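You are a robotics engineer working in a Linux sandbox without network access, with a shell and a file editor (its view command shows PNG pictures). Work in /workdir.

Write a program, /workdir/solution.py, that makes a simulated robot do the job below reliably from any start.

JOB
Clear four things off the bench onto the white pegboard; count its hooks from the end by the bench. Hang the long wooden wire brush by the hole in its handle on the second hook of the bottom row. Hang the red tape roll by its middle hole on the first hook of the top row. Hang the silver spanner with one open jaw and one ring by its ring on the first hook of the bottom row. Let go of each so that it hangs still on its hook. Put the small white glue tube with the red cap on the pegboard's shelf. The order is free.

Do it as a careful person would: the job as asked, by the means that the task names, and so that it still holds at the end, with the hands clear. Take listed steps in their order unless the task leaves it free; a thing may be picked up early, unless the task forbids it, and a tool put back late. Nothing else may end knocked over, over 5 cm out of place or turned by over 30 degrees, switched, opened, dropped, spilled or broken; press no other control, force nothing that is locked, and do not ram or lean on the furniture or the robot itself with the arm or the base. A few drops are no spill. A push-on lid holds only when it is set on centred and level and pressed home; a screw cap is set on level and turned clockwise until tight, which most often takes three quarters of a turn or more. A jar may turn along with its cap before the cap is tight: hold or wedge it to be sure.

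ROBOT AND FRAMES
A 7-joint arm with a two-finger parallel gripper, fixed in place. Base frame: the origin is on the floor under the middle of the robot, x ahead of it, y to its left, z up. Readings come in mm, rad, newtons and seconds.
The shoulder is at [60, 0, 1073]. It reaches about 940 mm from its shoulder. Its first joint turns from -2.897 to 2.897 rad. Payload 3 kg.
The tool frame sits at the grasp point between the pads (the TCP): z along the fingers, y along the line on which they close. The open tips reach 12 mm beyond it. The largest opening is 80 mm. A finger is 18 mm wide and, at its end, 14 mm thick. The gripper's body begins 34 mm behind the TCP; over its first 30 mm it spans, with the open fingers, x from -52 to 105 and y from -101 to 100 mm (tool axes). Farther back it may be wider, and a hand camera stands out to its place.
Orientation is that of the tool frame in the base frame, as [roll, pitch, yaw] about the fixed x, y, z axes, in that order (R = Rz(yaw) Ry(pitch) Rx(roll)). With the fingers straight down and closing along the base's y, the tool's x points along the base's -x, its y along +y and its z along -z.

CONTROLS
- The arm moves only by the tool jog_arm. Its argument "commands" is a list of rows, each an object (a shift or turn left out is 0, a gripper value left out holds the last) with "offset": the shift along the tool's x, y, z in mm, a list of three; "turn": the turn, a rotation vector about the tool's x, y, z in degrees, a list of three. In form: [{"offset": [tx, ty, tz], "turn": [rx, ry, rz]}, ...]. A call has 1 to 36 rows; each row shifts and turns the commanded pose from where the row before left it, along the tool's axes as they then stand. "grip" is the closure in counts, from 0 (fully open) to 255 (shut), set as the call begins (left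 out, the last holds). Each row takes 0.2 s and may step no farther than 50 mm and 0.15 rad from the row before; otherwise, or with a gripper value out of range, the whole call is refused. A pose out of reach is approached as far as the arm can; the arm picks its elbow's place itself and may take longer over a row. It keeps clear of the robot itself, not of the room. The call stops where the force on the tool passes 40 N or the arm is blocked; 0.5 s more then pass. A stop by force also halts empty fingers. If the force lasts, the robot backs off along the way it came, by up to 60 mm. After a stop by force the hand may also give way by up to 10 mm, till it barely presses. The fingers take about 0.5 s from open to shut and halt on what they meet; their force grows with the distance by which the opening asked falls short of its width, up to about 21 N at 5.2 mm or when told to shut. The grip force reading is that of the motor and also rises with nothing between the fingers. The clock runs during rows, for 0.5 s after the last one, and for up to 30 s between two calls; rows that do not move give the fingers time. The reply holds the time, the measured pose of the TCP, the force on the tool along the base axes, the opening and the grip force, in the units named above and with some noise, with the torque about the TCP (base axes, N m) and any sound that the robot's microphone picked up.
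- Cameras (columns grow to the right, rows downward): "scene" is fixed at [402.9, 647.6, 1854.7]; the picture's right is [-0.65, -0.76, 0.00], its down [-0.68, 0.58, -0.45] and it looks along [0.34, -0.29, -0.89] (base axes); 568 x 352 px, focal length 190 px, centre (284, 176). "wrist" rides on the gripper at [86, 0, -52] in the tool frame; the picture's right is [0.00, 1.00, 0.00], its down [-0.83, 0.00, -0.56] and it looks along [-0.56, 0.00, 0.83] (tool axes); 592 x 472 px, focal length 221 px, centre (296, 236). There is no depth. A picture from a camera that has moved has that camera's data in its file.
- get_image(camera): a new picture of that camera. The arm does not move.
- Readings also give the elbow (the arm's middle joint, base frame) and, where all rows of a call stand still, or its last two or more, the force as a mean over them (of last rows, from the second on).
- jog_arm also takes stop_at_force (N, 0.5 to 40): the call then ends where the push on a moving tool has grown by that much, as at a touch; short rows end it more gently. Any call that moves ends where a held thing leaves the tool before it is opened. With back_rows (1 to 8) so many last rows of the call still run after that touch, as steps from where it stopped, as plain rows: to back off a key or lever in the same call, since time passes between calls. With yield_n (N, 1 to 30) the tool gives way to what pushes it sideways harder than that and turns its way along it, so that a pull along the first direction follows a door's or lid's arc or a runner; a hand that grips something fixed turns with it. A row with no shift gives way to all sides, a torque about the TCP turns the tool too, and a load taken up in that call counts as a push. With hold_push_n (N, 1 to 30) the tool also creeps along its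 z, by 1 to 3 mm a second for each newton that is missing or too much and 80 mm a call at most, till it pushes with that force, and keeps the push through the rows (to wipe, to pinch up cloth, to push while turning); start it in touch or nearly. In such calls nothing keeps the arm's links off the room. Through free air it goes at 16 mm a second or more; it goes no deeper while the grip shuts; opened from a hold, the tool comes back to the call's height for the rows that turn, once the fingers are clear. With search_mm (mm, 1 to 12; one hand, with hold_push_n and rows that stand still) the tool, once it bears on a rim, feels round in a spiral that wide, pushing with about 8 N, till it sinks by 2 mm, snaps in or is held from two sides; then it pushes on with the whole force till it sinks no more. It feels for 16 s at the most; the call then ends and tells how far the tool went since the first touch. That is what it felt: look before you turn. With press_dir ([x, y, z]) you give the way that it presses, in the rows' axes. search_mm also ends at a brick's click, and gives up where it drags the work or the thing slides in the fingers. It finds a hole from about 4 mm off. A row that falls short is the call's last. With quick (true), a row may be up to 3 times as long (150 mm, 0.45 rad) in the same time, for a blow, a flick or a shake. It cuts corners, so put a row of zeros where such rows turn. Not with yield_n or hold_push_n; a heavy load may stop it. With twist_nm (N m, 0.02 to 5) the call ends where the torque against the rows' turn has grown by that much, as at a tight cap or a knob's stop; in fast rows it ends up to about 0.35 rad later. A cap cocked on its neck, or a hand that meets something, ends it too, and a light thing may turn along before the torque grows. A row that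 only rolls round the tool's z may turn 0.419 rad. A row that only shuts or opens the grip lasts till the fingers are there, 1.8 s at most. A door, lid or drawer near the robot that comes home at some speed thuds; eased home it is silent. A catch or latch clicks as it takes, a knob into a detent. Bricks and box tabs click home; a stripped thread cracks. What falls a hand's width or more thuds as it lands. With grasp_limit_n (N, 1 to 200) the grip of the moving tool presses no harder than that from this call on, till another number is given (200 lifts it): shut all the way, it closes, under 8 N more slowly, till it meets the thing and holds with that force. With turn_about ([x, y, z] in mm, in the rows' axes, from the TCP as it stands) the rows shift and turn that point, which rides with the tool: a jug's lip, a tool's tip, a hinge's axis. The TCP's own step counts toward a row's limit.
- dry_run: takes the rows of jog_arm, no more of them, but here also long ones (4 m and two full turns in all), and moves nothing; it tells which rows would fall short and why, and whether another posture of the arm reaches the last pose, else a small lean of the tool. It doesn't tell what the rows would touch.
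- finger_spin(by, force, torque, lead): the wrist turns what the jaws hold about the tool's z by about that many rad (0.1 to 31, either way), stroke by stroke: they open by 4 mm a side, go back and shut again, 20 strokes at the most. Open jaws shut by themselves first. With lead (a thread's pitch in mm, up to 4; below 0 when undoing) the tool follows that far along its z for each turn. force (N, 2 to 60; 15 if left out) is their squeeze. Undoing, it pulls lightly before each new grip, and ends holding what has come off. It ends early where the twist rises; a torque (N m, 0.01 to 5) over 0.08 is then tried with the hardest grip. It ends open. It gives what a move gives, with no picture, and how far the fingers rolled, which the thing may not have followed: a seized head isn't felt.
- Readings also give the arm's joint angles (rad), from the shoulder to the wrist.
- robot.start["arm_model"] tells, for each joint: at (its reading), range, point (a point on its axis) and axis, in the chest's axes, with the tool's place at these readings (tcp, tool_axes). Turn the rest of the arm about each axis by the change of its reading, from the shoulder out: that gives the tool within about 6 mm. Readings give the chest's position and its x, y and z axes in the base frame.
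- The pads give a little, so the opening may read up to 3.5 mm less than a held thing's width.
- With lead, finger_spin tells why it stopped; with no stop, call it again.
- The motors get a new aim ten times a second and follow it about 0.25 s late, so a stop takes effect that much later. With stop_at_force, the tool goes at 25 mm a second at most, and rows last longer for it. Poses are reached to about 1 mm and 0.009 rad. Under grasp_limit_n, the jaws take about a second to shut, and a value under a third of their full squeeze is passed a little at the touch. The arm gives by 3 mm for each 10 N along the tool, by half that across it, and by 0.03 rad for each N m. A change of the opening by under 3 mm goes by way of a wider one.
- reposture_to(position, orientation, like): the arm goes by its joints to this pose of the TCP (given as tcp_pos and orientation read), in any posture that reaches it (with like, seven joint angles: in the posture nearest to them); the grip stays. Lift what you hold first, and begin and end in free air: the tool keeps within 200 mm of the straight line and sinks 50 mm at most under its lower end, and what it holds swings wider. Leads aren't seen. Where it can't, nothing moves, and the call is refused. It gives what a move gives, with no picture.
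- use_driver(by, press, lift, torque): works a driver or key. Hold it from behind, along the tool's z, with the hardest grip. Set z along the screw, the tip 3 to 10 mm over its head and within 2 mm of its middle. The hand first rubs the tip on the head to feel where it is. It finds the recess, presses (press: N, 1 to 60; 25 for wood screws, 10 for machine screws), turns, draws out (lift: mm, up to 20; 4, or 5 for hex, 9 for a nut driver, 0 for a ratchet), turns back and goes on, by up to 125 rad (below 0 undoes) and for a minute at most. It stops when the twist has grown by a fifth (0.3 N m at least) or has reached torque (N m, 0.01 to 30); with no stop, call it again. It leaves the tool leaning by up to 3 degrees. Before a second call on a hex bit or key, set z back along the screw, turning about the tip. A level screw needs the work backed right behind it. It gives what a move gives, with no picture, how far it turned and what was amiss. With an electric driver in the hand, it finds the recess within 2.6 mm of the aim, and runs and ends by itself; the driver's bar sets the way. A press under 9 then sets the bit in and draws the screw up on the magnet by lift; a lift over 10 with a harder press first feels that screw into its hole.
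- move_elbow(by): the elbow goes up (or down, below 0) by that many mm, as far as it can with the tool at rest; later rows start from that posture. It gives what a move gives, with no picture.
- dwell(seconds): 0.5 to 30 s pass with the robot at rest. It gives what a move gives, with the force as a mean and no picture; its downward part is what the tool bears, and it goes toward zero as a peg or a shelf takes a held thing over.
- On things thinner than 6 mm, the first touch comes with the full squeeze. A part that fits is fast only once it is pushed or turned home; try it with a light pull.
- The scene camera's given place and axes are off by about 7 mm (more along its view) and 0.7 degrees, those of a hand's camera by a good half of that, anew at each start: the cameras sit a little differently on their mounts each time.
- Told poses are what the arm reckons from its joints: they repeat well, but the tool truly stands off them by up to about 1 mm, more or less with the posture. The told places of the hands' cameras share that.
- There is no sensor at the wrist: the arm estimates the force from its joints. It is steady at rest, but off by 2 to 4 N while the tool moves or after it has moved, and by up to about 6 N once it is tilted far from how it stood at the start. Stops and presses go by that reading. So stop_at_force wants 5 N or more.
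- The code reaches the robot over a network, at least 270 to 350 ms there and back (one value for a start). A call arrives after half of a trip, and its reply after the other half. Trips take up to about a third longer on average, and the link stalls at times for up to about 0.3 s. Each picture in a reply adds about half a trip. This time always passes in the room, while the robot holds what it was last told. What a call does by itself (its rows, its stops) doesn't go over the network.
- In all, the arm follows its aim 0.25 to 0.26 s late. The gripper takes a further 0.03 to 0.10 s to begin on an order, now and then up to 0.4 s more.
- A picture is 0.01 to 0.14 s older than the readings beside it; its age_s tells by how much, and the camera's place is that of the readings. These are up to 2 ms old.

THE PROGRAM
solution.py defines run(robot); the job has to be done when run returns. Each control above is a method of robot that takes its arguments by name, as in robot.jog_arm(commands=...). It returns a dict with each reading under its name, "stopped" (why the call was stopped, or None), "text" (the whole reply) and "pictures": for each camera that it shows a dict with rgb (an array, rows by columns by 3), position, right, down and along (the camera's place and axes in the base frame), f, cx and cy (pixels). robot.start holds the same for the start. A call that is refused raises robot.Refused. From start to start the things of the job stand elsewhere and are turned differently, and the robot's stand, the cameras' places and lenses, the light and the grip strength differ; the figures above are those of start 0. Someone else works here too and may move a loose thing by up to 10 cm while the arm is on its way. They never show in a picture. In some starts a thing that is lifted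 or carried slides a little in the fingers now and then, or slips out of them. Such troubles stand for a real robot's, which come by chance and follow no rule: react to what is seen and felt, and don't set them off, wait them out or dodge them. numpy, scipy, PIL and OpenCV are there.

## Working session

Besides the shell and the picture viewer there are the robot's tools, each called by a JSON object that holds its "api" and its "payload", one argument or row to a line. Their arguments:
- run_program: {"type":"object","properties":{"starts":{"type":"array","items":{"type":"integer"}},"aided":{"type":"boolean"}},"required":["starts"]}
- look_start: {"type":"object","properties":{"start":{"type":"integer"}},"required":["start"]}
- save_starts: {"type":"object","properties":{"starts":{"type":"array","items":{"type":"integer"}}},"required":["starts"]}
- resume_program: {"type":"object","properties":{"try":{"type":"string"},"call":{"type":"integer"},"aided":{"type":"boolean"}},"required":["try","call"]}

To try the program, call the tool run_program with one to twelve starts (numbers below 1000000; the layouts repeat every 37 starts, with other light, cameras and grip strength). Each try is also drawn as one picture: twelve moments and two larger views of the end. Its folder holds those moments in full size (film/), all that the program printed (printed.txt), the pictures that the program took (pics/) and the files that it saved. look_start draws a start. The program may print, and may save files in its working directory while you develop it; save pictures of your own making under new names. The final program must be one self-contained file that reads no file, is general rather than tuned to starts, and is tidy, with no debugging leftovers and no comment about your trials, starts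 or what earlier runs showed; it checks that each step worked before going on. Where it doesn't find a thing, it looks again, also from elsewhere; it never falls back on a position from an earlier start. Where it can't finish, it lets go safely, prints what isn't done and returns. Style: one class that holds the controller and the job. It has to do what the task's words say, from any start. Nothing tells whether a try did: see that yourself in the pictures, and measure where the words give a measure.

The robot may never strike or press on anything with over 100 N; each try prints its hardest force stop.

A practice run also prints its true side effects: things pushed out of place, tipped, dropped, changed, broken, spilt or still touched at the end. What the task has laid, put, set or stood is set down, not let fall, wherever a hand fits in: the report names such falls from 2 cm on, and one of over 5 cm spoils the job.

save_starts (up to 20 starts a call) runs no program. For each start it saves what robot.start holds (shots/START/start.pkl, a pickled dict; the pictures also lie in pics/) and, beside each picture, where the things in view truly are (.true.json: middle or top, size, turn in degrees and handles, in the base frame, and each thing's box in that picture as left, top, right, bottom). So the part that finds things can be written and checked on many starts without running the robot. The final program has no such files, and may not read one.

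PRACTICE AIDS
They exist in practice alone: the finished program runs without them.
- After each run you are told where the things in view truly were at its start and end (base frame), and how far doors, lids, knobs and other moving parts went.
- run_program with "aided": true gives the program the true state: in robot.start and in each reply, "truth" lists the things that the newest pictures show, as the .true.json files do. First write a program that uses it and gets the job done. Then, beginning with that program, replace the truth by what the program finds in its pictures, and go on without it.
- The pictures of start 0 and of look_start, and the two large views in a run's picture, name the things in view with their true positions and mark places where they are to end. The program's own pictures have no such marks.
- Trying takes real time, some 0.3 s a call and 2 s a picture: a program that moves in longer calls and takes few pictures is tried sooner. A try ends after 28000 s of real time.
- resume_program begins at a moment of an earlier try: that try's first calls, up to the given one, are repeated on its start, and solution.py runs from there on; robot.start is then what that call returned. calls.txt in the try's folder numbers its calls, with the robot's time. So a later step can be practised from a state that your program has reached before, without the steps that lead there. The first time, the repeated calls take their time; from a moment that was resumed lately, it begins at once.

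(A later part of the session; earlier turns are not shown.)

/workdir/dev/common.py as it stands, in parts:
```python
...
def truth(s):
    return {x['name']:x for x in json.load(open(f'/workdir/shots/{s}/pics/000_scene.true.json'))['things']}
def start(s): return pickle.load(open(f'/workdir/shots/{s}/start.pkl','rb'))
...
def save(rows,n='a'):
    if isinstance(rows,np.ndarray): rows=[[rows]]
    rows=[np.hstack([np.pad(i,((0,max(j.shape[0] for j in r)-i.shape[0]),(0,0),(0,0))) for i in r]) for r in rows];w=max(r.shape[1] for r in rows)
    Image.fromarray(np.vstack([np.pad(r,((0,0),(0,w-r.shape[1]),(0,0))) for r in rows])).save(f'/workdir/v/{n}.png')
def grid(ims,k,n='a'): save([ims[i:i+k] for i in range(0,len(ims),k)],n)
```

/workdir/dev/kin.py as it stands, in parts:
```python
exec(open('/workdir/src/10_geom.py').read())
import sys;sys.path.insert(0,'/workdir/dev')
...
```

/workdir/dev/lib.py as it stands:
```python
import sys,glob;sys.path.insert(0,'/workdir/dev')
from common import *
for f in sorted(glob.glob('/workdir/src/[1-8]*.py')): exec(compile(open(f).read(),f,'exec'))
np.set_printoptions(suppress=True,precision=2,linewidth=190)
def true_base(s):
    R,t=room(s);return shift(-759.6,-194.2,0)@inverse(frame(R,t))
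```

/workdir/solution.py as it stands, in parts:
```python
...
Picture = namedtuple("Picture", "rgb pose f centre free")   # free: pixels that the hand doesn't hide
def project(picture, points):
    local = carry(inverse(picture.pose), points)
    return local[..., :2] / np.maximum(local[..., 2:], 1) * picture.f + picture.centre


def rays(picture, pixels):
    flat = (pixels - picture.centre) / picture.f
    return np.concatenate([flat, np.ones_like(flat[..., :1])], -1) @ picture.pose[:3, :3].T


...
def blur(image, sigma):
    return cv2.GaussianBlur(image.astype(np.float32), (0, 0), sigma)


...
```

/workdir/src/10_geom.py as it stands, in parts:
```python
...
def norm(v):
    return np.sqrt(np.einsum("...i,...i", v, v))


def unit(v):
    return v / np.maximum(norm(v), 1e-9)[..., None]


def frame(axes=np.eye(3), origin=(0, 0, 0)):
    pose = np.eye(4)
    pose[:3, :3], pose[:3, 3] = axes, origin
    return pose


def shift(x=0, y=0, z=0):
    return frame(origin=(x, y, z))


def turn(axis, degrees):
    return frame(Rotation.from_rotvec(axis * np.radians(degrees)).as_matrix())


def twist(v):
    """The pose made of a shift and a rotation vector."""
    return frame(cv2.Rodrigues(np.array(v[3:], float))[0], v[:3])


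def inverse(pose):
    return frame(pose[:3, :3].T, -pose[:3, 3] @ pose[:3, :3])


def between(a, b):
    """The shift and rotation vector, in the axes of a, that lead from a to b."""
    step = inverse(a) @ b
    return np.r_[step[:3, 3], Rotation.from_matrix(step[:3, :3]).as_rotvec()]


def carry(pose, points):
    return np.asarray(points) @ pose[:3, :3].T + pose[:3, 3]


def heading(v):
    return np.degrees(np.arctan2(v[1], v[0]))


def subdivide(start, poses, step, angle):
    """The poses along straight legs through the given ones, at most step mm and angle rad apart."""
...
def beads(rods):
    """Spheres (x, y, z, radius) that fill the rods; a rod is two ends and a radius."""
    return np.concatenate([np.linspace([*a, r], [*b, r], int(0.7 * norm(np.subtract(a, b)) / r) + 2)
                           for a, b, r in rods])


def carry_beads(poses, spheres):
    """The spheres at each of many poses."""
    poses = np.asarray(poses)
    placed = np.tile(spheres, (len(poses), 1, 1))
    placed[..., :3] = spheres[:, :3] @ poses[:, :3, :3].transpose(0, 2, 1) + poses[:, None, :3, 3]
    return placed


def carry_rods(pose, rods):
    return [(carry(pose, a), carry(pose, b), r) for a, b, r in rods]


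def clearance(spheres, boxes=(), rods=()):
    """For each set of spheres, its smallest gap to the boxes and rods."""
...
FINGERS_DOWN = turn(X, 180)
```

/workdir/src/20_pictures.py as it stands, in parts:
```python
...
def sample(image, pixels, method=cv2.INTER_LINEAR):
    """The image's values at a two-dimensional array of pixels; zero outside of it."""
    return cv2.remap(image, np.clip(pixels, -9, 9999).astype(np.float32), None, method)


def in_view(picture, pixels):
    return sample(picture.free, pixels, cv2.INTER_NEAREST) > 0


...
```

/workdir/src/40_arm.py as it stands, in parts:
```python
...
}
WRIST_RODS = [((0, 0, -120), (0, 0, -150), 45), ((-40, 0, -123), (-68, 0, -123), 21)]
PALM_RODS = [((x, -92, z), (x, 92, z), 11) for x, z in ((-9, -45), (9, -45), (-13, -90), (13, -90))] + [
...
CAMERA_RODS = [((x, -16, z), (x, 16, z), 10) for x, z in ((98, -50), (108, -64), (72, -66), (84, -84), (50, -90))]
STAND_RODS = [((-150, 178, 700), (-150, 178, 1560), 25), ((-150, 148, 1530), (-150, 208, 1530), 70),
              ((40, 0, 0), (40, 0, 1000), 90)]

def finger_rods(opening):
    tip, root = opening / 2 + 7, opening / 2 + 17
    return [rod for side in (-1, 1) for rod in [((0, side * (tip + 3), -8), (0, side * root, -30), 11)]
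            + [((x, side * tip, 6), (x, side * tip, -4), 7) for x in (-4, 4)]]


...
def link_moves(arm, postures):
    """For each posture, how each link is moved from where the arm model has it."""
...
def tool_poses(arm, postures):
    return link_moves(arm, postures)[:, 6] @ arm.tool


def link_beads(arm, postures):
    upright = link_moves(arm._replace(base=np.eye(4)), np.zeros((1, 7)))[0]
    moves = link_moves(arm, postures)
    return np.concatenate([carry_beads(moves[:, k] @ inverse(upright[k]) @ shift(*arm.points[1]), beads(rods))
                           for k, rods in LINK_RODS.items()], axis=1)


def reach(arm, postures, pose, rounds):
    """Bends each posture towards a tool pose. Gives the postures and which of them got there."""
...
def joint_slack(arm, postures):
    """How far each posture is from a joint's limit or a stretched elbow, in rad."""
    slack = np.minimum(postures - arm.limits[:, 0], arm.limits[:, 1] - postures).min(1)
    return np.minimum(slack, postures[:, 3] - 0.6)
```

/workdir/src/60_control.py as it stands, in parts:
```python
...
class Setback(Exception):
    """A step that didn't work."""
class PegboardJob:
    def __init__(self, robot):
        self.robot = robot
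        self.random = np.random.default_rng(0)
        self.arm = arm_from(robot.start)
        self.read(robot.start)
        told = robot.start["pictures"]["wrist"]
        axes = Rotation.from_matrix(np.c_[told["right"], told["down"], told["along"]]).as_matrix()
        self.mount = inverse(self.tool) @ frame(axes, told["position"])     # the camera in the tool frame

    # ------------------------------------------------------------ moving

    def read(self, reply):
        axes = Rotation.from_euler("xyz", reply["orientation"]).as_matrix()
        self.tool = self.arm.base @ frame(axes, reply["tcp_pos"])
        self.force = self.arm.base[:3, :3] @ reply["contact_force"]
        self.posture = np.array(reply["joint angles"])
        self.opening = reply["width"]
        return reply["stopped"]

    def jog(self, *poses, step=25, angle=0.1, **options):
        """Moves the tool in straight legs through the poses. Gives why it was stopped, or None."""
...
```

```bash
cd /workdir
python - <<'E'
s=open('src/40_arm.py').read()
i=s.index('WRIST_RODS');j=s.index('STAND_RODS')
s=s[:i]+'''# The palm, the camera and the wrist in the tool frame.
HAND_RODS = ([((x, -91, z), (x, 91, z), 12) for x, z in ((-6, -46), (6, -46), (-13, -90), (13, -90))]
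             + [((x, -16, z), (x, 16, z), 12) for x, z in ((94, -64), (72, -70), (95, -90), (55, -95))]
             + [((0, -80, -68), (0, 80, -68), 23), ((-42, 0, -54), (-42, 0, -100), 12),
                ((0, 0, -120), (0, 0, -150), 46), ((40, 0, -123), (68, 0, -123), 21)])
# The camera pole, its head and the robot's column in the base frame.
'''+s[j:]
s=s.replace("((40, 0, 0), (40, 0, 1000), 90)","((40, 0, 0), (40, 0, 890), 90)")
open('src/40_arm.py','w').write(s)
E
cat > src/45_board.py <<'E'


# ---------------------------------------------------------------- the pegboard

PITCH = 25.4
BENCH_TOP, SHELF_TOP = 820, 1108
BENCH = ((-2000, 124, 0), (20, 1000, BENCH_TOP))
SHELF = ((-100, -712, 1090), (0, -178, SHELF_TOP))
HOOK_SPACE = ((-135, -730, 1280), (0, -40, 1560))
FIXED_BOXES = [
    ((20, -2000, 0), (200, 2000, 2500)),            # wall
    ((0, -730, 1000), (20, 13, 1612)),              # board
    ((-101, -712, 1090), (-96, -178, 1122)),        # the shelf's lip
    ((-2000, 500, 0), (20, 1000, 870)),             # gear at the back of the bench
    ((-2000, 600, 0), (20, 1000, 2500)),            # taller gear and the wall lamp
]
MAGNIFIER_RODS = [((-355, 470, 830), (-305, 455, 830), 28), ((-295, 455, 830), (-295, 455, 880), 16),
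                  ((-295, 455, 880), (-88, 454, 1027), 14), ((-88, 454, 1027), (-60, 467, 1095), 14),
                  ((-60, 505, 1149), (-60, 505, 1149), 58)]


def dark_dots(picture):
    """The middles of small dark spots on a light ground."""
    grey = picture.rgb.mean(2)
    ground = blur(cv2.morphologyEx(grey, cv2.MORPH_CLOSE, np.ones((17, 17))), 2)
    dark = (1 - grey / np.maximum(ground, 1)) * (ground > 60)
    count, labels, stats, _ = cv2.connectedComponentsWithStats((dark > 0.2).astype(np.uint8))
    dots = np.reshape(ndimage.center_of_mass(dark - 0.17, labels, np.arange(1, count)), (-1, 2))[:, ::-1]
    sides, area = stats[1:, 2:4], stats[1:, 4]
    hidden = ndimage.minimum(picture.free, labels, np.arange(1, count)) == 0
    return dots[(area >= 2) & (area > 0.4 * sides.prod(1)) & (sides.max(1) < np.minimum(18, 3 * sides.min(1) + 1))
                & ~hidden]


def on_board(picture, pixels):
    """The y and z at which the pixels' rays meet the board's plane."""
    eye, sight = picture.pose[:3, 3], rays(picture, pixels)
    return (eye - sight * eye[0] / np.maximum(sight[:, :1], 0.05))[:, 1:]


def solid_cells(cells):
    """Which lattice cells belong to the largest closed patch."""
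    index = tuple((cells - cells.min(0)).astype(int).T)
    taken = np.zeros(np.max(index, 1) + 1, bool)
    taken[index] = True
    patches = ndimage.label(ndimage.binary_opening(taken, np.ones((2, 3))))[0][index]
    return (patches > 0) & (patches == np.bincount(patches, patches > 0).argmax())


def rough_board(picture):
    """From a picture posed in the base frame: the base's x, y and yaw in the room, and the height of a row of holes."""
    dots, best = dark_dots(picture), (0,)
    block = np.array(list(product((-1, 0, 1), repeat=2)))
    for yaw in np.arange(-70, 71, 4) - heading(picture.pose[:3, 2]):
        sight = carry(turn(Z, yaw), rays(picture, dots))
        ahead = sight[:, 0] > 0.3
        if ahead.sum() > 40:
            flat = sight[ahead, 1:] / sight[ahead, :1]
            tree = cKDTree(flat)
            spacing = np.median(tree.query(flat, 3)[0][:, 2])
            misfit = tree.query(flat[:, None] + block * spacing)[0].max(1) / spacing
            score = np.maximum(0.2 - misfit, 0).sum()
            if score > best[0]:
                best = score, yaw, PITCH / spacing, dots[ahead], flat / spacing, misfit.argmin()
    if best[0] < 1:
        return None
    _, yaw, distance, dots, places, seed = best
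    places = places - places[seed]
    for radius in (1.5, 2.5, 4, 6, 9, 14, 22, 50):
        cells = places.round()
        good = (abs(places - cells).max(1) < 0.2) & (norm(cells) <= radius)
        if good.sum() < 7:
            return None
        places = cv2.perspectiveTransform(dots[None], cv2.findHomography(dots[good], cells[good])[0])[0]
    good[good] = solid_cells(cells[good])
    if good.sum() < 50:
        return None
    dots, cells = dots[good], cells[good] - (cells[good, 0].max(), 0)
    eye = carry(turn(Z, yaw), picture.pose[:3, 3])
    return least_squares(lambda v: hole_errors(picture, v, dots, cells), [-distance - eye[0], 0, yaw, eye[2]]).x


def base_in_room(placing):
    return shift(*placing[:2]) @ turn(Z, placing[2])


def hole_errors(picture, placing, dots, cells):
    holes = np.c_[np.zeros(len(cells)), cells * PITCH + (0, placing[3])]
    return (project(picture._replace(pose=base_in_room(placing) @ picture.pose), holes) - dots).ravel()


def match_holes(picture, row_height):
    """The dots of a picture that are holes of the board, and their columns and rows."""
    dots = dark_dots(picture)
    spots = on_board(picture, dots)
    places = (spots - (0, row_height)) / PITCH
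    nearest = places[np.argsort(norm(spots - picture.pose[1:3, 3]))[:120]]
    places -= np.angle(np.exp(2j * np.pi * nearest).sum(0)) / (2 * np.pi)
    good = abs(places - places.round()).max(1) < 0.2
    if good.any():
        good[good] = solid_cells(places[good].round())
    return dots[good], places[good].round()


def calibrate(pictures, placing):
    """Refines the placing together with the camera's error on its mount, taking in one picture after another."""
    def errors(v):
        return np.concatenate([hole_errors(picture._replace(pose=picture.pose @ twist(v[4:])), v, *holes)
                               for picture, holes in zip(pictures, matches)] + [v[4:7] / 4, v[7:] / 0.008])

    values = np.r_[placing, np.zeros(6)]
    for count in range(1, len(pictures) + 2):
        matches = [match_holes(picture._replace(pose=base_in_room(values) @ picture.pose @ twist(values[4:])),
                               values[3]) for picture in pictures[:count]]
        values = least_squares(errors, values, loss="soft_l1", f_scale=0.5, x_scale="jac").x
    misfit = np.median(abs(errors(values)))
    values[1] -= PITCH * max(cells[:, 0].max(initial=-99) for _, cells in matches)
    return values[:4], twist(values[4:]), misfit
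E
python - <<'E'
s=open('/workdir/src/60_control.py').read()
s=s.replace('''# the camera in the tool frame
''','''# the camera in the tool frame
        self.boxes, self.rods = [], STAND_RODS      # what the arm keeps clear of
        self.load = []                              # the held thing's rods in the tool frame
''')
s+='''
    def gap(self, spheres, boxes=(), rods=()):
        return clearance(spheres, [*self.boxes, *boxes], [*self.rods, *rods])

    def posture_for(self, *poses):
        """The best posture in which to begin straight legs through the poses, or None."""
        seeds = self.random.uniform(*self.arm.limits.T, (150, 7))
        seeds[:, 3], seeds[0] = 2, self.posture
        postures, there = reach(self.arm, seeds, poses[0], 30)
        first, ease = postures, there.astype(float)
        for pose in subdivide(poses[0], poses, 40, 0.15):
            first, postures, ease = (kept[ease > 0.1] for kept in (first, postures, ease))
            if not len(first):
                return None
            postures, there = reach(self.arm, postures, pose, 4)
            ease = np.min([ease * there, joint_slack(self.arm, postures) / 0.4,
                           self.gap(link_beads(self.arm, postures)) / 70], axis=0)
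        elbow = (link_moves(self.arm, first)[:, 3] @ np.r_[self.arm.points[3], 1])[:, 2]
        merit = np.where(ease > 0.1, ease + elbow / 1000 - 0.08 * norm(first - self.posture), -np.inf)
        return first[merit.argmax()] if ease.max() > 0.1 else None

    def route_gaps(self, routes):
        """The smallest gaps to the room and to the robot's own trunk all along routes in joint space."""
        postures = np.linspace(routes[:, :-1], routes[:, 1:], 12, axis=2).reshape(-1, 7)
        links = link_beads(self.arm, postures)
        hand = carry_beads(tool_poses(self.arm, postures),
                           beads(HAND_RODS + finger_rods(self.opening) + self.load)[::2])
        shoulder = carry(self.arm.base, self.arm.points[1])
        trunk = [(shoulder - 300 * Z, shoulder, 100)]
        upper_arm = (norm(hand[:, :, None, :3] - links[:, None, :3, :3]) - hand[..., 3:] - 60).min((1, 2))
        return np.min([self.gap(links), self.gap(hand, rods=trunk), upper_arm], axis=0).reshape(len(routes), -1)

    def route_to(self, posture, detour):
        """Postures that lead clear of everything to the given one; the straight way unless a detour is asked."""
        routes = np.linspace(self.posture, posture, 4)[None]
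        for spread in (0.5, 0.5, 0.4, 0.3, 0.3, 0.2, 0.2, 0.1, 0):
            gaps = self.route_gaps(routes)
            wanted = min(45, 0.8 * gaps[0, 0], 0.8 * gaps[0, -1])
            cost = (np.diff(routes, axis=1) ** 2).sum((1, 2)) + (np.maximum(60 - gaps, 0) ** 2).mean(1) / 20
            best = (cost + np.maximum(wanted - gaps.min(1), 0)).argmin()
            route, gap = routes[best], gaps[best].min()
            if gap >= wanted and (len(routes) > 1 or not detour):
                return route[1:] if len(routes) > 1 else route[3:]
            routes = np.tile(route, (30, 1, 1))
            nudges = self.random.normal(size=(30, 1, 7)) + 0.5 * self.random.normal(size=(30, 2, 7))
            nudges[0] *= detour
            routes[:, 1:3] = np.clip(route[1:3] + spread * nudges, *(self.arm.limits + (0.1, -0.1)).T)
        if gap < min(12, wanted - 3):
            raise Setback("there is no clear way for the arm")
        return route[1:]

    def travel(self, pose, posture=None):
        """Takes the tool to a pose by the arm's joints."""
        posture = self.posture_for(pose) if posture is None else posture
        if posture is None:
            raise Setback("a pose is out of reach")
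        for attempt in range(4):
            route = self.route_to(posture, detour=attempt > 0)
            try:
                for like, stop in zip(route, [*tool_poses(self.arm, route)[:-1], pose]):
                    stop = inverse(self.arm.base) @ stop
                    stopped = self.read(self.robot.reposture_to(
                        position=stop[:3, 3].tolist(), like=like.tolist(),
                        orientation=Rotation.from_matrix(stop[:3, :3]).as_euler("xyz").tolist()))
                    if stopped:
                        raise Setback(stopped)
                return
            except self.robot.Refused:
                continue
        raise Setback("the arm found no way")

    # ------------------------------------------------------------ looking

    def look(self):
        """A picture from the wrist camera, with the fingers and the palm masked out."""
        shot = self.robot.get_image(camera="wrist")["pictures"]["wrist"]
        free = np.pad(np.ones(np.subtract(shot["rgb"].shape[:2], 6), np.uint8), 3)
        picture = Picture(blur(shot["rgb"], 0.7), self.mount, shot["f"], np.array([shot["cx"], shot["cy"]]) - 0.5, free)
        finger = ((11, -2, 14), (11, 17, 14), (13, -2, -40), (13, 30, -40), (13, 30, -22))
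        for side in (-1, 1):
            corners = [(face * x, side * (self.opening / 2 + y), z) for face in (-1, 1) for x, y, z in finger]
            cv2.fillConvexPoly(free, cv2.convexHull(project(picture, corners).astype(np.int32)), 0)
        free[int(project(picture, (19, 0, -32))[1]):] = 0
        return picture._replace(pose=self.tool @ self.mount)

    def find_board(self):
        """Draws the hand back over the shoulder and pans till the pegboard is in view."""
        shoulder = self.arm.points[1]
        self.jog(shift(-100) @ self.tool)
        for pan in (-15, -55, 25, 65, -95):
            self.jog(shift(*shoulder) @ turn(Z, pan) @ shift(300, 0, 420) @ facing(40, 180), step=40, angle=0.14)
            placing = rough_board(self.look())
            if placing is not None:
                return placing
        raise Setback("the pegboard is not in view")

    def enter_room(self, placing):
        base = base_in_room(placing)
        self.tool = base @ inverse(self.arm.base) @ self.tool
        self.arm = self.arm._replace(base=base)
        self.boxes, self.rods = FIXED_BOXES + [BENCH, SHELF, HOOK_SPACE], MAGNIFIER_RODS + carry_rods(base, STAND_RODS)

    def measure_board(self):
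        """Looks at the board from several sides; that places it and shows how the camera sits on the hand."""
        placing = self.find_board()
        self.enter_room(placing)
        pictures = []
        for y, z, yaw, dip, roll in BOARD_VIEWS:
            self.travel(shift(-200, y, z) @ turn(Z, yaw) @ facing(dip, roll))
            self.read(self.robot.dwell(seconds=0.5))
            picture = self.look()
            pictures.append(picture._replace(pose=inverse(self.arm.base) @ picture.pose))
        placing, error, misfit = calibrate(pictures, placing)
        self.enter_room(placing)
        self.mount = self.mount @ error
        self.dbg = placing, misfit
'''
open('/workdir/src/60_control.py','w').write(s)
s=open('/workdir/src/10_geom.py').read()
s+='''

def facing(dip, roll=0):
    """The tool pointing along x, dipped by so many degrees; with no roll, the camera is on top."""
    return turn(Y, dip - 90) @ FINGERS_DOWN @ turn(Z, roll)
'''
open('/workdir/src/10_geom.py','w').write(s)
s=open('/workdir/src/45_board.py').read()
s=s.replace('''

def dark_dots''','''# The tool's y, z, yaw, dip and roll for the pictures of the board.
BOARD_VIEWS = [(-200, 1450, 0, 34, 180), (-370, 1420, 25, 34, 170), (-10, 1420, -25, 34, 200),
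               (-150, 1540, -15, 15, 260), (20, 1540, -25, -5, 340), (-200, 1520, 15, -10, 0),
               (-250, 1380, 0, 0, 0)]


def dark_dots''',1)
open('/workdir/src/45_board.py','w').write(s)
E
cat > dev/mk.sh <<'E'
#!/bin/bash
cd /workdir; cat src/[1-8]*.py "$@" > solution.py; python -c "import ast;ast.parse(open('/workdir/solution.py').read())"
E
chmod +x dev/mk.sh
cat > dev/collect.py <<'E'
np.set_printoptions(suppress=True,precision=2,linewidth=190)
import pickle,time
class Dev(PegboardJob):
    log=[]
    def look(s):
        p=super().look();s.log.append(dict(tool=inverse(s.arm.base)@s.tool,q=s.posture,opening=s.opening));return p
    def route_to(s,q,detour):
        t=time.process_time();r=super().route_to(q,detour);s.txt.append(f'route {len(r)} {detour} {q} {time.process_time()-t:.1f}');return r
def run(robot):
    j=Dev(robot);j.txt=[];m0=j.mount
    try:
        j.measure_board();print(j.dbg,j.mount[:3,3])
        for x in (-190,-400,-610):
            j.travel(shift(x,220,1110)@turn(Z,-90)@FINGERS_DOWN@turn(Y,10));j.read(robot.dwell(seconds=.5));j.look()
    finally:
        pickle.dump(dict(log=j.log,m0=m0,mount=j.mount,base=j.arm.base,txt=j.txt),open('log.pkl','wb'))
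E
dev/mk.sh dev/collect.py
```

```text
(no output)
```

{"api": "run_program", "payload": {
  "starts": [0,24,26],
  "aided": true
}}

```text
start 0: the program ran to its end; ended at 75 s after 44 calls; force stops 0; side effects: none; picture: runs/012_start0/film.png
truly, at the start (base frame, mm): wire brush middle [77.0, 452.0, 840.0], turned 63.0 degrees; bottom second pegboard hook top [709.0, -136.0, 1303.0], turned -90.0 degrees; insulating tape roll middle [438.0, 548.0, 829.0], turned -101.0 degrees; top left pegboard hook top [703.0, 118.0, 1507.0], turned -90.0 degrees; spanner middle [662.0, 496.0, 824.0], turned -72.0 degrees; bottom left pegboard hook top [726.0, 118.0, 1302.0], turned -90.0 degrees; glue tube middle [220.0, 580.0, 826.0], turned -80.0 degrees; pegboard shelf top [710.0, -250.0, 1108.0], turned -90.0 degrees
truly, at the end (base frame, mm): wire brush middle [77.0, 452.0, 840.0], turned 63.0 degrees; bottom second pegboard hook top [709.0, -136.0, 1303.0], turned -90.0 degrees; insulating tape roll middle [438.0, 548.0, 829.0], turned -101.0 degrees; top left pegboard hook top [703.0, 118.0, 1507.0], turned -90.0 degrees; spanner middle [662.0, 496.0, 824.0], turned -72.0 degrees; bottom left pegboard hook top [726.0, 118.0, 1302.0], turned -90.0 degrees; glue tube middle [220.0, 580.0, 826.0], turned -80.0 degrees; pegboard shelf top [710.0, -250.0, 1108.0], turned -90.0 degrees; throttle connector middle [185.0, 706.0, 825.0], turned 22.0 degrees; wire name flag middle [171.0, 743.0, 827.0], turned 23.0 degrees; charge connector middle [213.0, 738.0, 826.0], turned 45.0 degrees
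truly, parts that move: magnifier lens turns from 0 (shut) to 55 (open) degrees: 0 at the start, 0 to 0 on the way, 0 at the end
solution.py:643: UserWarning: Gimbal lock detected. Setting third angle to zero since it is not possible to uniquely determine all angles.
  j.measure_board();print(j.dbg,j.mount[:3,3])
(array([-759.51, -193.99,   -0.02, 1444.97]), np.float64(0.18210789439326902)) [ 81.76  -1.73 -47.23]

start 24: the program ran to its end; ended at 69 s after 41 calls; force stops 0; side effects: none; picture: runs/012_start24/film.png
truly, at the start (base frame, mm): wire brush middle [445.0, 209.0, 840.0], turned 99.0 degrees; bottom second pegboard hook top [441.0, -633.0, 1303.0], turned -135.0 degrees; insulating tape roll middle [706.0, 0.0, 829.0], turned 97.0 degrees; top left pegboard hook top [616.0, -448.0, 1507.0], turned -135.0 degrees; spanner middle [821.0, -282.0, 824.0], turned -132.0 degrees; bottom left pegboard hook top [632.0, -465.0, 1302.0], turned -135.0 degrees; glue tube middle [722.0, 109.0, 826.0], turned 154.0 degrees; pegboard shelf top [361.0, -715.0, 1108.0], turned -135.0 degrees
truly, at the end (base frame, mm): wire brush middle [445.0, 209.0, 840.0], turned 99.0 degrees; bottom second pegboard hook top [441.0, -633.0, 1303.0], turned -135.0 degrees; insulating tape roll middle [706.0, 0.0, 829.0], turned 97.0 degrees; top left pegboard hook top [616.0, -448.0, 1507.0], turned -135.0 degrees; spanner middle [821.0, -282.0, 824.0], turned -132.0 degrees; bottom left pegboard hook top [632.0, -465.0, 1302.0], turned -135.0 degrees; glue tube middle [722.0, 109.0, 826.0], turned 154.0 degrees; pegboard shelf top [361.0, -715.0, 1108.0], turned -135.0 degrees; throttle connector middle [666.0, 333.0, 825.0], turned -23.0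 degrees; wire name flag middle [681.0, 369.0, 827.0], turned -22.0 degrees; charge connector middle [708.0, 336.0, 826.0], turned 0.0 degrees
truly, parts that move: magnifier lens turns from 0 (shut) to 55 (open) degrees: 0 at the start, 0 to 0 on the way, 0 at the end
solution.py:643: UserWarning: Gimbal lock detected. Setting third angle to zero since it is not possible to uniquely determine all angles.
  j.measure_board();print(j.dbg,j.mount[:3,3])
(array([-809.58, -194.63,   45.02, 1368.01]), np.float64(0.17920820269186777)) [ 88.49   1.1  -52.92]

start 26: the program ran to its end; ended at 96 s after 47 calls; force stops 0; side effects: none; picture: runs/012_start26/film.png
truly, at the start (base frame, mm): wire brush middle [33.0, 428.0, 840.0], turned 28.0 degrees; bottom second pegboard hook top [509.0, -86.0, 1303.0], turned -90.0 degrees; insulating tape roll middle [388.0, 644.0, 829.0], turned -3.0 degrees; top left pegboard hook top [503.0, 168.0, 1507.0], turned -90.0 degrees; spanner middle [460.0, 528.0, 824.0], turned -80.0 degrees; bottom left pegboard hook top [526.0, 168.0, 1302.0], turned -90.0 degrees; glue tube middle [239.0, 388.0, 826.0], turned 160.0 degrees; pegboard shelf top [510.0, -200.0, 1108.0], turned -90.0 degrees
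truly, at the end (base frame, mm): wire brush middle [33.0, 428.0, 840.0], turned 28.0 degrees; bottom second pegboard hook top [509.0, -86.0, 1303.0], turned -90.0 degrees; insulating tape roll middle [388.0, 644.0, 829.0], turned -3.0 degrees; top left pegboard hook top [503.0, 168.0, 1507.0], turned -90.0 degrees; spanner middle [460.0, 528.0, 824.0], turned -80.0 degrees; bottom left pegboard hook top [526.0, 168.0, 1302.0], turned -90.0 degrees; glue tube middle [239.0, 388.0, 826.0], turned 160.0 degrees; pegboard shelf top [510.0, -200.0, 1108.0], turned -90.0 degrees; throttle connector middle [-15.0, 756.0, 825.0], turned 22.0 degrees; wire name flag middle [-29.0, 793.0, 827.0], turned 23.0 degrees; charge connector middle [13.0, 788.0, 826.0], turned 45.0 degrees; black charge wire middle [-26.0, 815.0, 829.0]
solution.py:643: UserWarning: Gimbal lock detected. Setting third angle to zero since it is not possible to uniquely determine all angles.
  j.measure_board();print(j.dbg,j.mount[:3,3])
(array([-559.5 , -244.71,    0.01, 1418.97]), np.float64(0.21446143007443652)) [ 75.46  -0.72 -38.34]
```

```bash
cd /workdir && cat >> dev/lib.py <<'E'
def load(run,s):
    d=f'/workdir/runs/{run:03d}_start{s}';L=pickle.load(open(d+'/log.pkl','rb'))
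    fs=sorted(glob.glob(d+'/pics/*wrist.png'),key=lambda f:int(f.split('/')[-1].split('_')[0]));fs=fs[len(fs)-len(L['log']):]
    class R: pass
    def pic(k):
        j=PegboardJob.__new__(PegboardJob);j.robot=R();o=L['log'][k];j.mount=L['mount'];j.tool=L['base']@o['tool'];j.opening=o['opening']
        m=o.get('cam',dict(f=221,cx=296,cy=236))
        j.robot.get_image=lambda camera:dict(pictures=dict(wrist=dict(rgb=np.array(Image.open(fs[k]).convert('RGB')),**m)))
        return j.look()
    L['pic']=pic;L['n']=len(fs);L['fs']=fs;return L
NAMES=dict(brush=('wire brush',20),spanner=('spanner',4),tape=('insulating tape roll',9),tube=('glue tube',6))
def true_pose(s,n):
    t=truth(s%37)[NAMES[n][0]];return true_base(s)@shift(*t['centre'][:2],820)@turn(Z,t['yaw']+180)
def u8(p): return np.clip(p.rgb*(.6+.4*p.free[...,None]),0,255).astype('u1')
E
python - <<'E'
exec(open('/workdir/dev/lib.py').read())
print([ (start(s)['pictures']['wrist']['f']) for s in range(37)])
ims=[]
for s in (0,24,26):
    L=load(12,s);print(L['m0'][:3,3],between(L['m0'],L['mount'])*[1,1,1,57,57,57]);
    if s==26: print('\n'.join(L['txt']))
    ims+=[u8(L['pic'](k)) for k in (5,8,10)]
grid([cv2.resize(i,None,fx=.8,fy=.8) for i in ims],3)
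E
```

```text
[221.0, 221.0, 221.0, 221.0, 221.0, 221.0, 221.0, 221.0, 221.0, 221.0, 221.0, 221.0, 221.0, 221.0, 221.0, 221.0, 221.0, 221.0, 221.0, 221.0, 221.0, 221.0, 221.0, 221.0, 221.0, 221.0, 221.0, 221.0, 221.0, 221.0, 221.0, 221.0, 221.0, 221.0, 221.0, 221.0, 221.0]
[ 86.5    1.33 -52.4 ] [-3.05  1.01  6.94  0.25  0.21 -0.07]
[ 87.5    0.68 -52.3 ] [ 0.42 -0.47 -1.07 -0.14  0.13 -0.19]
[ 85.5    0.13 -52.1 ] [-0.86  0.56 17.02 -0.21 -0.38 -0.07]
route 1 False [ 0.47 -1.23 -0.18  2.33 -0.49  1.09  0.32] 0.0
route 3 False [-0.02 -0.99 -0.51  2.17  0.31  1.23 -1.08] 0.1
route 3 True [-0.02 -0.99 -0.51  2.17  0.31  1.23 -1.08] 0.1
route 3 True [-0.02 -0.99 -0.51  2.17  0.31  1.23 -1.08] 0.1
route 3 False [ 0.77 -0.83  0.15  2.17 -0.82  1.51  1.6 ] 0.1
route 3 True [ 0.77 -0.83  0.15  2.17 -0.82  1.51  1.6 ] 0.1
route 3 False [ 0.   -1.14  0.1   2.27 -0.39  0.78  1.85] 0.1
route 1 False [ 1.65 -0.77 -0.17  2.16 -1.85  1.92 -2.14] 0.0
route 3 False [ 0.56 -1.34 -0.42  2.56 -0.84  0.14 -2.75] 0.1
route 1 False [ 0.29 -1.53 -0.54  2.85 -1.14  0.25 -2.57] 0.0
route 3 False [ 1.02  0.1  -0.01  1.82 -0.09  1.37 -0.53] 0.1
route 1 False [ 1.2  -0.14  0.17  2.1  -0.01  1.35 -0.21] 0.0
route 1 False [-0.14  0.33  2.04  2.09 -0.23  1.38  0.44] 0.0
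```

View /workdir/v/a.png

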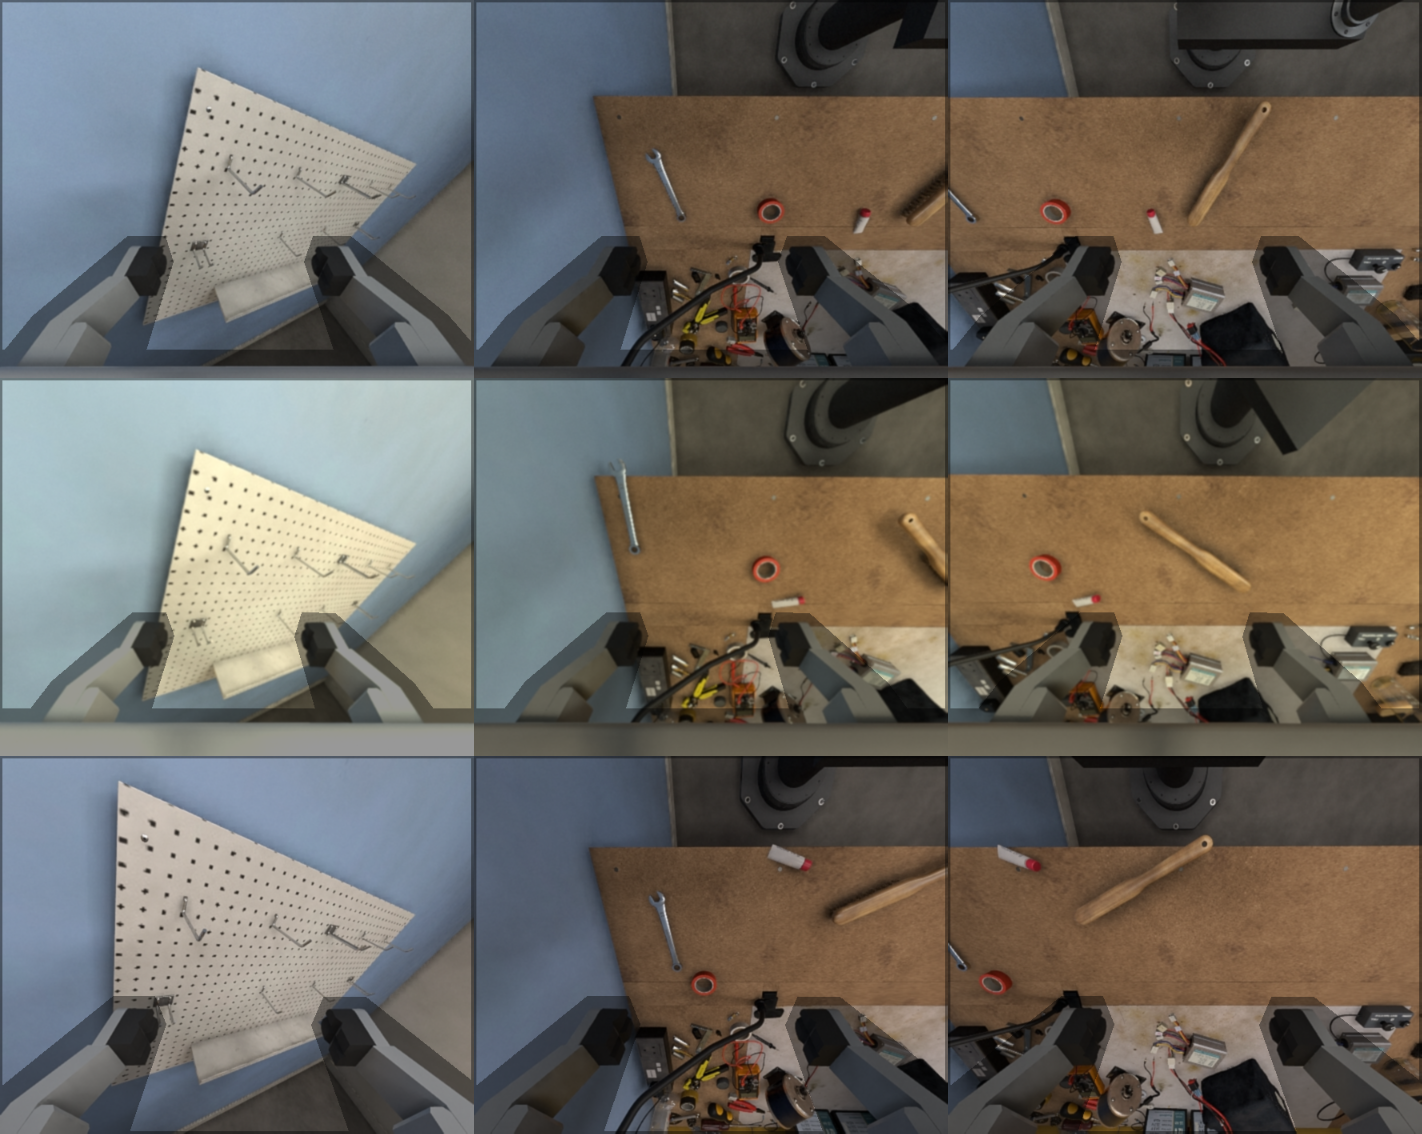

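```bash
cd /workdir && cat > dev/t5.py <<'E'
exec(open('/workdir/dev/lib.py').read())
H=[(-76.2,1317.8+203.2,85.4),(-76.2+11.1,1317.8,50.2),(-76.2-254,1317.8,75.5)]
rows=[]
for s in (0,24):
    L=load(12,s);P=[L['pic'](k) for k in range(1,8)]
    for y,z,l in H:
        r=[]
        for p in P:
            pts=np.array([(0,y,z-20.75),(-l,y,z-20.75+.07*l),(-l-7.76,y,z-20.75+.07*l+17.7)]);px=project(p,pts);c=px.mean(0).round()
            im=cv2.resize(cv2.getRectSubPix(u8(p),(70,60),tuple(c)),None,fx=3,fy=3,interpolation=cv2.INTER_CUBIC)
            for q in px: cv2.circle(im,tuple(((q-c+[35,30])*3).astype(int)),1,(255,0,0),-1)
            r.append(im)
        rows.append(r)
save(rows)
E
python dev/t5.py
```

```text
(no output)
```

View /workdir/v/a.png

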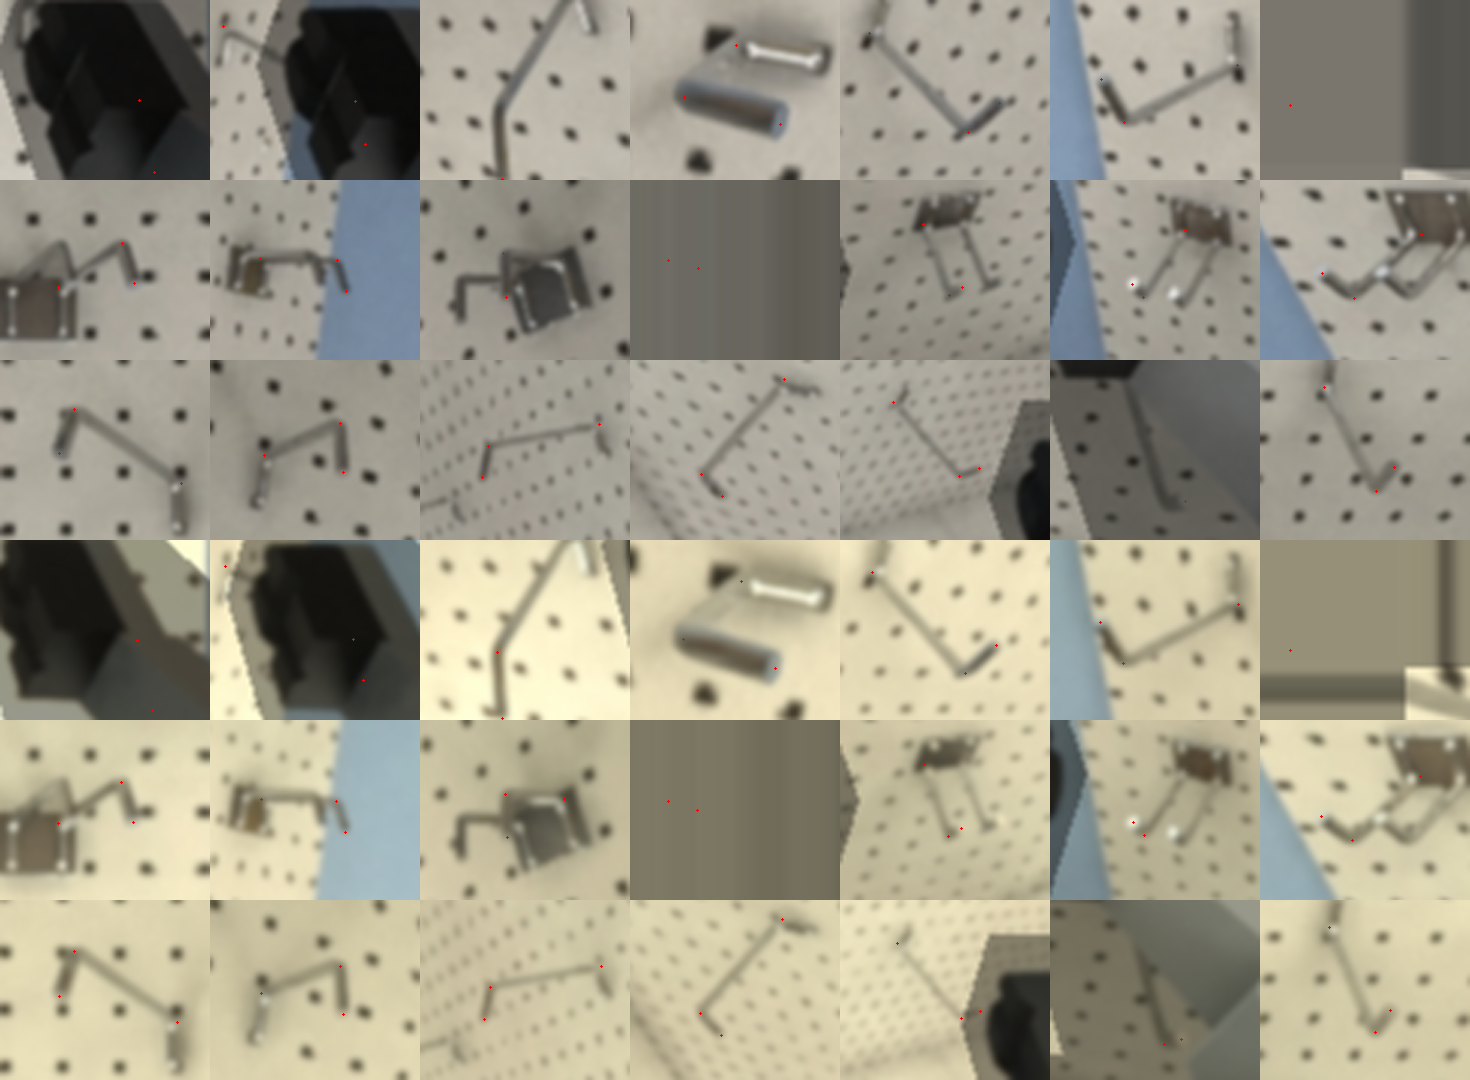

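```bash
cd /workdir && cat >> src/45_board.py <<'E'


# A hook's prong leaves the board a little under a row of holes, rises gently and ends in a steep tip.
Prong = namedtuple("Prong", "y z length")
PRONG_DROP, PRONG_RADIUS, TIP_LENGTH = 20.75, 2.2, 19.3
SHANK_WAY, TIP_WAY = carry(turn(Y, 4), -X), carry(turn(Y, 66.3), -X)


def on_prongs(prongs, runs):
    """The points that lie so many mm from the tip along each prong."""
    prongs, past_bend = np.asarray(prongs)[..., None, :], np.asarray(runs, float)[:, None] - TIP_LENGTH
    return (prongs[..., :1] * Y + prongs[..., 1:2] * Z + (prongs[..., 2:] - np.maximum(past_bend, 0)) * SHANK_WAY
            - np.minimum(past_bend, 0) * TIP_WAY)


def wire_evidence(pictures, lines):
    """From 0 to 1, how plainly the pictures show a dark wire along each straight line of points."""
    total = count = 0
    for picture in pictures:
        shade, sight = np.log(picture.rgb.mean(2) + 5), lines - picture.pose[:3, 3]
        aside = unit(np.cross(sight, lines[:, -1:] - lines[:, :1]))
        aside *= PRONG_RADIUS + 1.3 * norm(sight)[..., None] / picture.f
        pixels = [project(picture, lines + side * aside) for side in (-1, 0, 1)]
        left, middle, right = (sample(shade, p) for p in pixels)
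        seen = in_view(picture, pixels[0]) & in_view(picture, pixels[2])
        total += (np.tanh((np.minimum(left, right) - middle) / 0.15) * seen).mean(1)
        count += seen.mean(1)
    return total / np.maximum(count, 3)


def find_prongs(pictures, row_height):
    """All the prongs that the pictures show on the board."""
    prongs, across, lengths = [], np.arange(-500, 0, 0.7), np.arange(35, 160, 0.5)
    tip = np.linspace(2, TIP_LENGTH - 1, 8)
    for z in np.arange(row_height % PITCH + 46 * PITCH, 1600, PITCH) - PRONG_DROP:
        stubs = on_prongs([(y, z, 46) for y in across], TIP_LENGTH + np.linspace(0, 32, 12))
        evidence = wire_evidence(pictures, stubs)
        for y in across[(evidence > 0.15) & (evidence == ndimage.maximum_filter1d(evidence, 25))]:
            options = np.array([(y, z, length) for length in lengths])
            best = options[wire_evidence(pictures, on_prongs(options, tip)).argmax()]
            options = best + list(product(np.linspace(-1.2, 1.2, 13), [0], np.linspace(-2, 2, 17)))
            parts = np.array([wire_evidence(pictures, on_prongs(options, runs))
                              for runs in (tip, TIP_LENGTH + np.linspace(0, best[2] - 14, 24))])
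            choice = parts.sum(0).argmax()
            if DEBUG: print(options[choice], parts[:, choice])
            if parts[:, choice].min() > 0.2:
                prongs.append(Prong(*options[choice]))
    return prongs
E
cat > dev/t5.py <<'E'
exec(open('/workdir/dev/lib.py').read())
import time
DEBUG=1
for s in (0,24,26):
    L=load(12,s);P=[L['pic'](k) for k in range(1,8)];t=time.time()
    find_prongs(P,{0:1444.97,24:1368.01,26:1418.97}[s]);print(time.time()-t)
E
python dev/t5.py
```

```text
[-329.7  1297.22   75.5 ] [0.95 0.72]
[ -86.3  1297.22   50.25] [0.66 0.23]
[ -65.   1297.22   50.  ] [0.68 0.35]
[-452.9  1322.62  161.  ] [0.29 0.03]
[-429.2  1322.62   53.5 ] [0.21 0.16]
[-408.1  1322.62   54.  ] [0.25 0.18]
[-385.   1322.62   84.  ] [0.03 0.  ]
[-362.8  1322.62  152.25] [ 0.07 -0.09]
[-250.8  1322.62  103.5 ] [0.22 0.05]
[-203.5  1322.62   71.25] [0.16 0.03]
[-467.1  1500.42   87.25] [0.52 0.79]
[-254.   1500.42   85.25] [0.98 0.76]
[ -77.1  1500.42   84.5 ] [0.98 0.52]
[-225.8  1525.82   55.75] [0.15 0.17]
[ -42.4  1525.82  123.25] [ 0.27 -0.21]
[ -18.9  1525.82  139.  ] [ 0.21 -0.02]
[-271.3  1551.22  124.75] [ 0.06 -0.04]
[-246.8  1551.22  119.5 ] [ 0.01 -0.  ]
[-225.2  1551.22   37.75] [0.08 0.32]
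4.193581819534302
[-330.5  1296.46   75.25] [0.92 0.72]
[ -86.3  1296.46   50.5 ] [0.59 0.31]
[ -64.7  1296.46   49.5 ] [0.48 0.37]
[-455.1  1321.86   82.25] [0.16 0.03]
[-431.   1321.86   52.75] [0.15 0.17]
[-409.7  1321.86   68.75] [0.17 0.1 ]
[-385.5  1321.86  159.25] [ 0.18 -0.1 ]
[-249.   1321.86   41.5 ] [-0.02  0.21]
[-225.7  1321.86  119.25] [ 0.23 -0.03]
[-203.4  1321.86  139.75] [ 0.13 -0.07]
[-467.9  1499.66   85.  ] [0.41 0.77]
[-253.8  1499.66   85.  ] [0.99 0.81]
[ -76.8  1499.66   85.  ] [0.97 0.54]
[-293.7  1550.46  116.5 ] [ 0.08 -0.  ]
[-271.7  1550.46   99.75] [0.06 0.02]
[-249.3  1550.46  129.25] [0.15 0.02]
[-226.3  1550.46   68.25] [0.1  0.09]
[-181.3  1550.46  123.25] [ 0.16 -0.03]
[-158.9  1550.46  132.  ] [ 0.17 -0.01]
[ -85.9  1550.46   66.75] [0.11 0.02]
[ -65.4  1550.46  107.  ] [ 0.18 -0.01]
[ -40.2  1550.46   54.5 ] [0.15 0.15]
[ -18.9  1550.46   58.5 ] [0.12 0.16]
4.573754549026489
[-334.5  1271.22   93.5 ] [ 0.24 -0.04]
[-329.4  1296.62   75.75] [0.66 0.64]
[ -85.8  1296.62   50.25] [0.67 0.3 ]
[ -65.   1296.62   50.5 ] [0.81 0.51]
[-462.2  1322.02   58.5 ] [0.12 0.11]
[-417.9  1322.02  132.  ] [ 0.16 -0.04]
[-279.7  1322.02  106.75] [ 0.13 -0.02]
[-254.2  1322.02  122.75] [ 0.21 -0.1 ]
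[-160.   1322.02   63.25] [0.11 0.02]
[ -48.   1322.02   98.5 ] [ 0.29 -0.03]
[ -25.2  1322.02   91.5 ] [0.13 0.09]
[  -3.3  1322.02   97.75] [0.25 0.05]
[ -24.7  1347.42   91.5 ] [0.13 0.22]
[-469.5  1499.82   83.75] [0.62 0.85]
[-253.8  1499.82   85.75] [0.97 0.68]
[ -76.9  1499.82   86.25] [0.65 0.49]
[-301.2  1525.22   46.25] [0.16 0.26]
[-278.4  1525.22   69.75] [0.16 0.01]
[-211.1  1525.22   78.5 ] [0.07 0.04]
[-163.1  1525.22   87.  ] [ 0.27 -0.  ]
[-139.1  1525.22   51.75] [0.26 0.16]
[-117.6  1525.22   53.  ] [0.31 0.18]
[ -25.   1525.22  139.5 ] [0.12 0.01]
[-368.3  1550.62  109.75] [ 0.05 -0.04]
[-345.9  1550.62   88.5 ] [ 0.01 -0.02]
[-323.1  1550.62   36.75] [0.16 0.22]
[-301.   1550.62   39.5 ] [0.04 0.3 ]
[-278.6  1550.62   62.5 ] [0.12 0.2 ]
[-257.   1550.62   52.  ] [0.08 0.14]
[-233.8  1550.62   37.25] [0.07 0.3 ]
[-118.2  1550.62   54.75] [0.19 0.14]
[ -92.1  1550.62   68.  ] [0.19 0.12]
[ -68.8  1550.62   81.  ] [0.1  0.15]
[ -45.3  1550.62  107.  ] [0.1  0.11]
[ -24.7  1550.62  141.25] [0.12 0.08]
[  -0.3  1550.62  157.75] [ 0.27 -0.05]
[  -1.3  1576.02  161.5 ] [0.3  0.02]
7.289372205734253
```

```bash
cd /workdir && python - <<'E'
s=open('src/45_board.py').read()
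s=s.replace('''    return (eye - sight * eye[0] / np.maximum(sight[:, :1], 0.05))[:, 1:]''','''    return (eye - sight * eye[0] / np.maximum(sight[..., :1], 0.05))[..., 1:]''')
s=s.replace('''def wire_evidence(''','''def without_holes(picture, row_height):
    pixels = np.stack(np.meshgrid(*map(np.arange, picture.free.shape[::-1])), -1)
    places = (on_board(picture, pixels) - (0, row_height)) / PITCH
    holes = cv2.dilate((norm(places - places.round()) < 0.13).astype(np.uint8), np.ones((3, 3)))
    return picture._replace(free=picture.free * (1 - holes))


def wire_evidence(''')
s=s.replace("seen = in_view(picture, pixels[0]) & in_view(picture, pixels[2])","seen = np.all([in_view(picture, p) for p in pixels], axis=0)")
s=s.replace("return total / np.maximum(count, 3)","return total / np.maximum(count, 2)")
s=s.replace('''    tip = np.linspace(2, TIP_LENGTH - 1, 8)
''','''    pictures = [without_holes(picture, row_height) for picture in pictures]
    tip = np.linspace(2, TIP_LENGTH - 1, 16)
''')
s=s.replace("[v[4:7] / 4, v[7:] / 0.008]","[v[4:7] / (5, 5, 15), v[7:] / 0.01]")
open('src/45_board.py','w').write(s)
E
python dev/t5.py
```

```text
[-330.5  1297.22   75.25] [0.94 0.87]
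[ -86.   1297.22   49.75] [0.86 0.36]
[ -66.   1297.22   49.25] [0.79 0.56]
[-467.7  1500.42   87.5 ] [0.16 0.77]
[-253.4  1500.42   85.25] [1.   0.84]
[ -76.8  1500.42   84.5 ] [1.   0.72]
[-501.   1525.82   44.25] [0.41 0.33]
[-311.3  1525.82   49.75] [0.18 0.18]
[-266.2  1525.82   44.  ] [0.2  0.16]
[-225.5  1525.82   51.  ] [0.18 0.18]
[ -98.8  1525.82   53.75] [0.31 0.2 ]
2.8519747257232666
[-330.3  1296.46   75.  ] [0.97 0.78]
[ -86.6  1296.46   49.5 ] [0.79 0.41]
[ -65.   1296.46   48.75] [0.55 0.47]
[-467.2  1499.66   63.25] [0.06 0.91]
[-253.8  1499.66   85.25] [1.   0.83]
[ -75.4  1499.66   85.  ] [0.99 0.71]
[-499.8  1525.06   38.5 ] [0.36 0.35]
[-312.6  1525.06   49.25] [0.13 0.18]
[-100.6  1525.06   51.  ] [0.29 0.21]
2.7934763431549072
[-333.2  1271.22   38.5 ] [0.28 0.23]
[-330.1  1296.62   74.5 ] [0.97 0.85]
[ -85.4  1296.62   51.  ] [0.73 0.33]
[ -65.9  1296.62   52.  ] [0.67 0.68]
[ -56.   1322.02  125.  ] [0.21 0.07]
[-470.9  1499.82   74.  ] [0.35 0.69]
[-254.5  1499.82   86.25] [1.   0.81]
[ -75.7  1499.82   85.  ] [0.84 0.62]
[-299.1  1525.22   50.  ] [0.16 0.2 ]
[-213.5  1525.22   52.5 ] [0.11 0.15]
[-248.4  1550.62  149.25] [0.08 0.02]
2.3851044178009033
```

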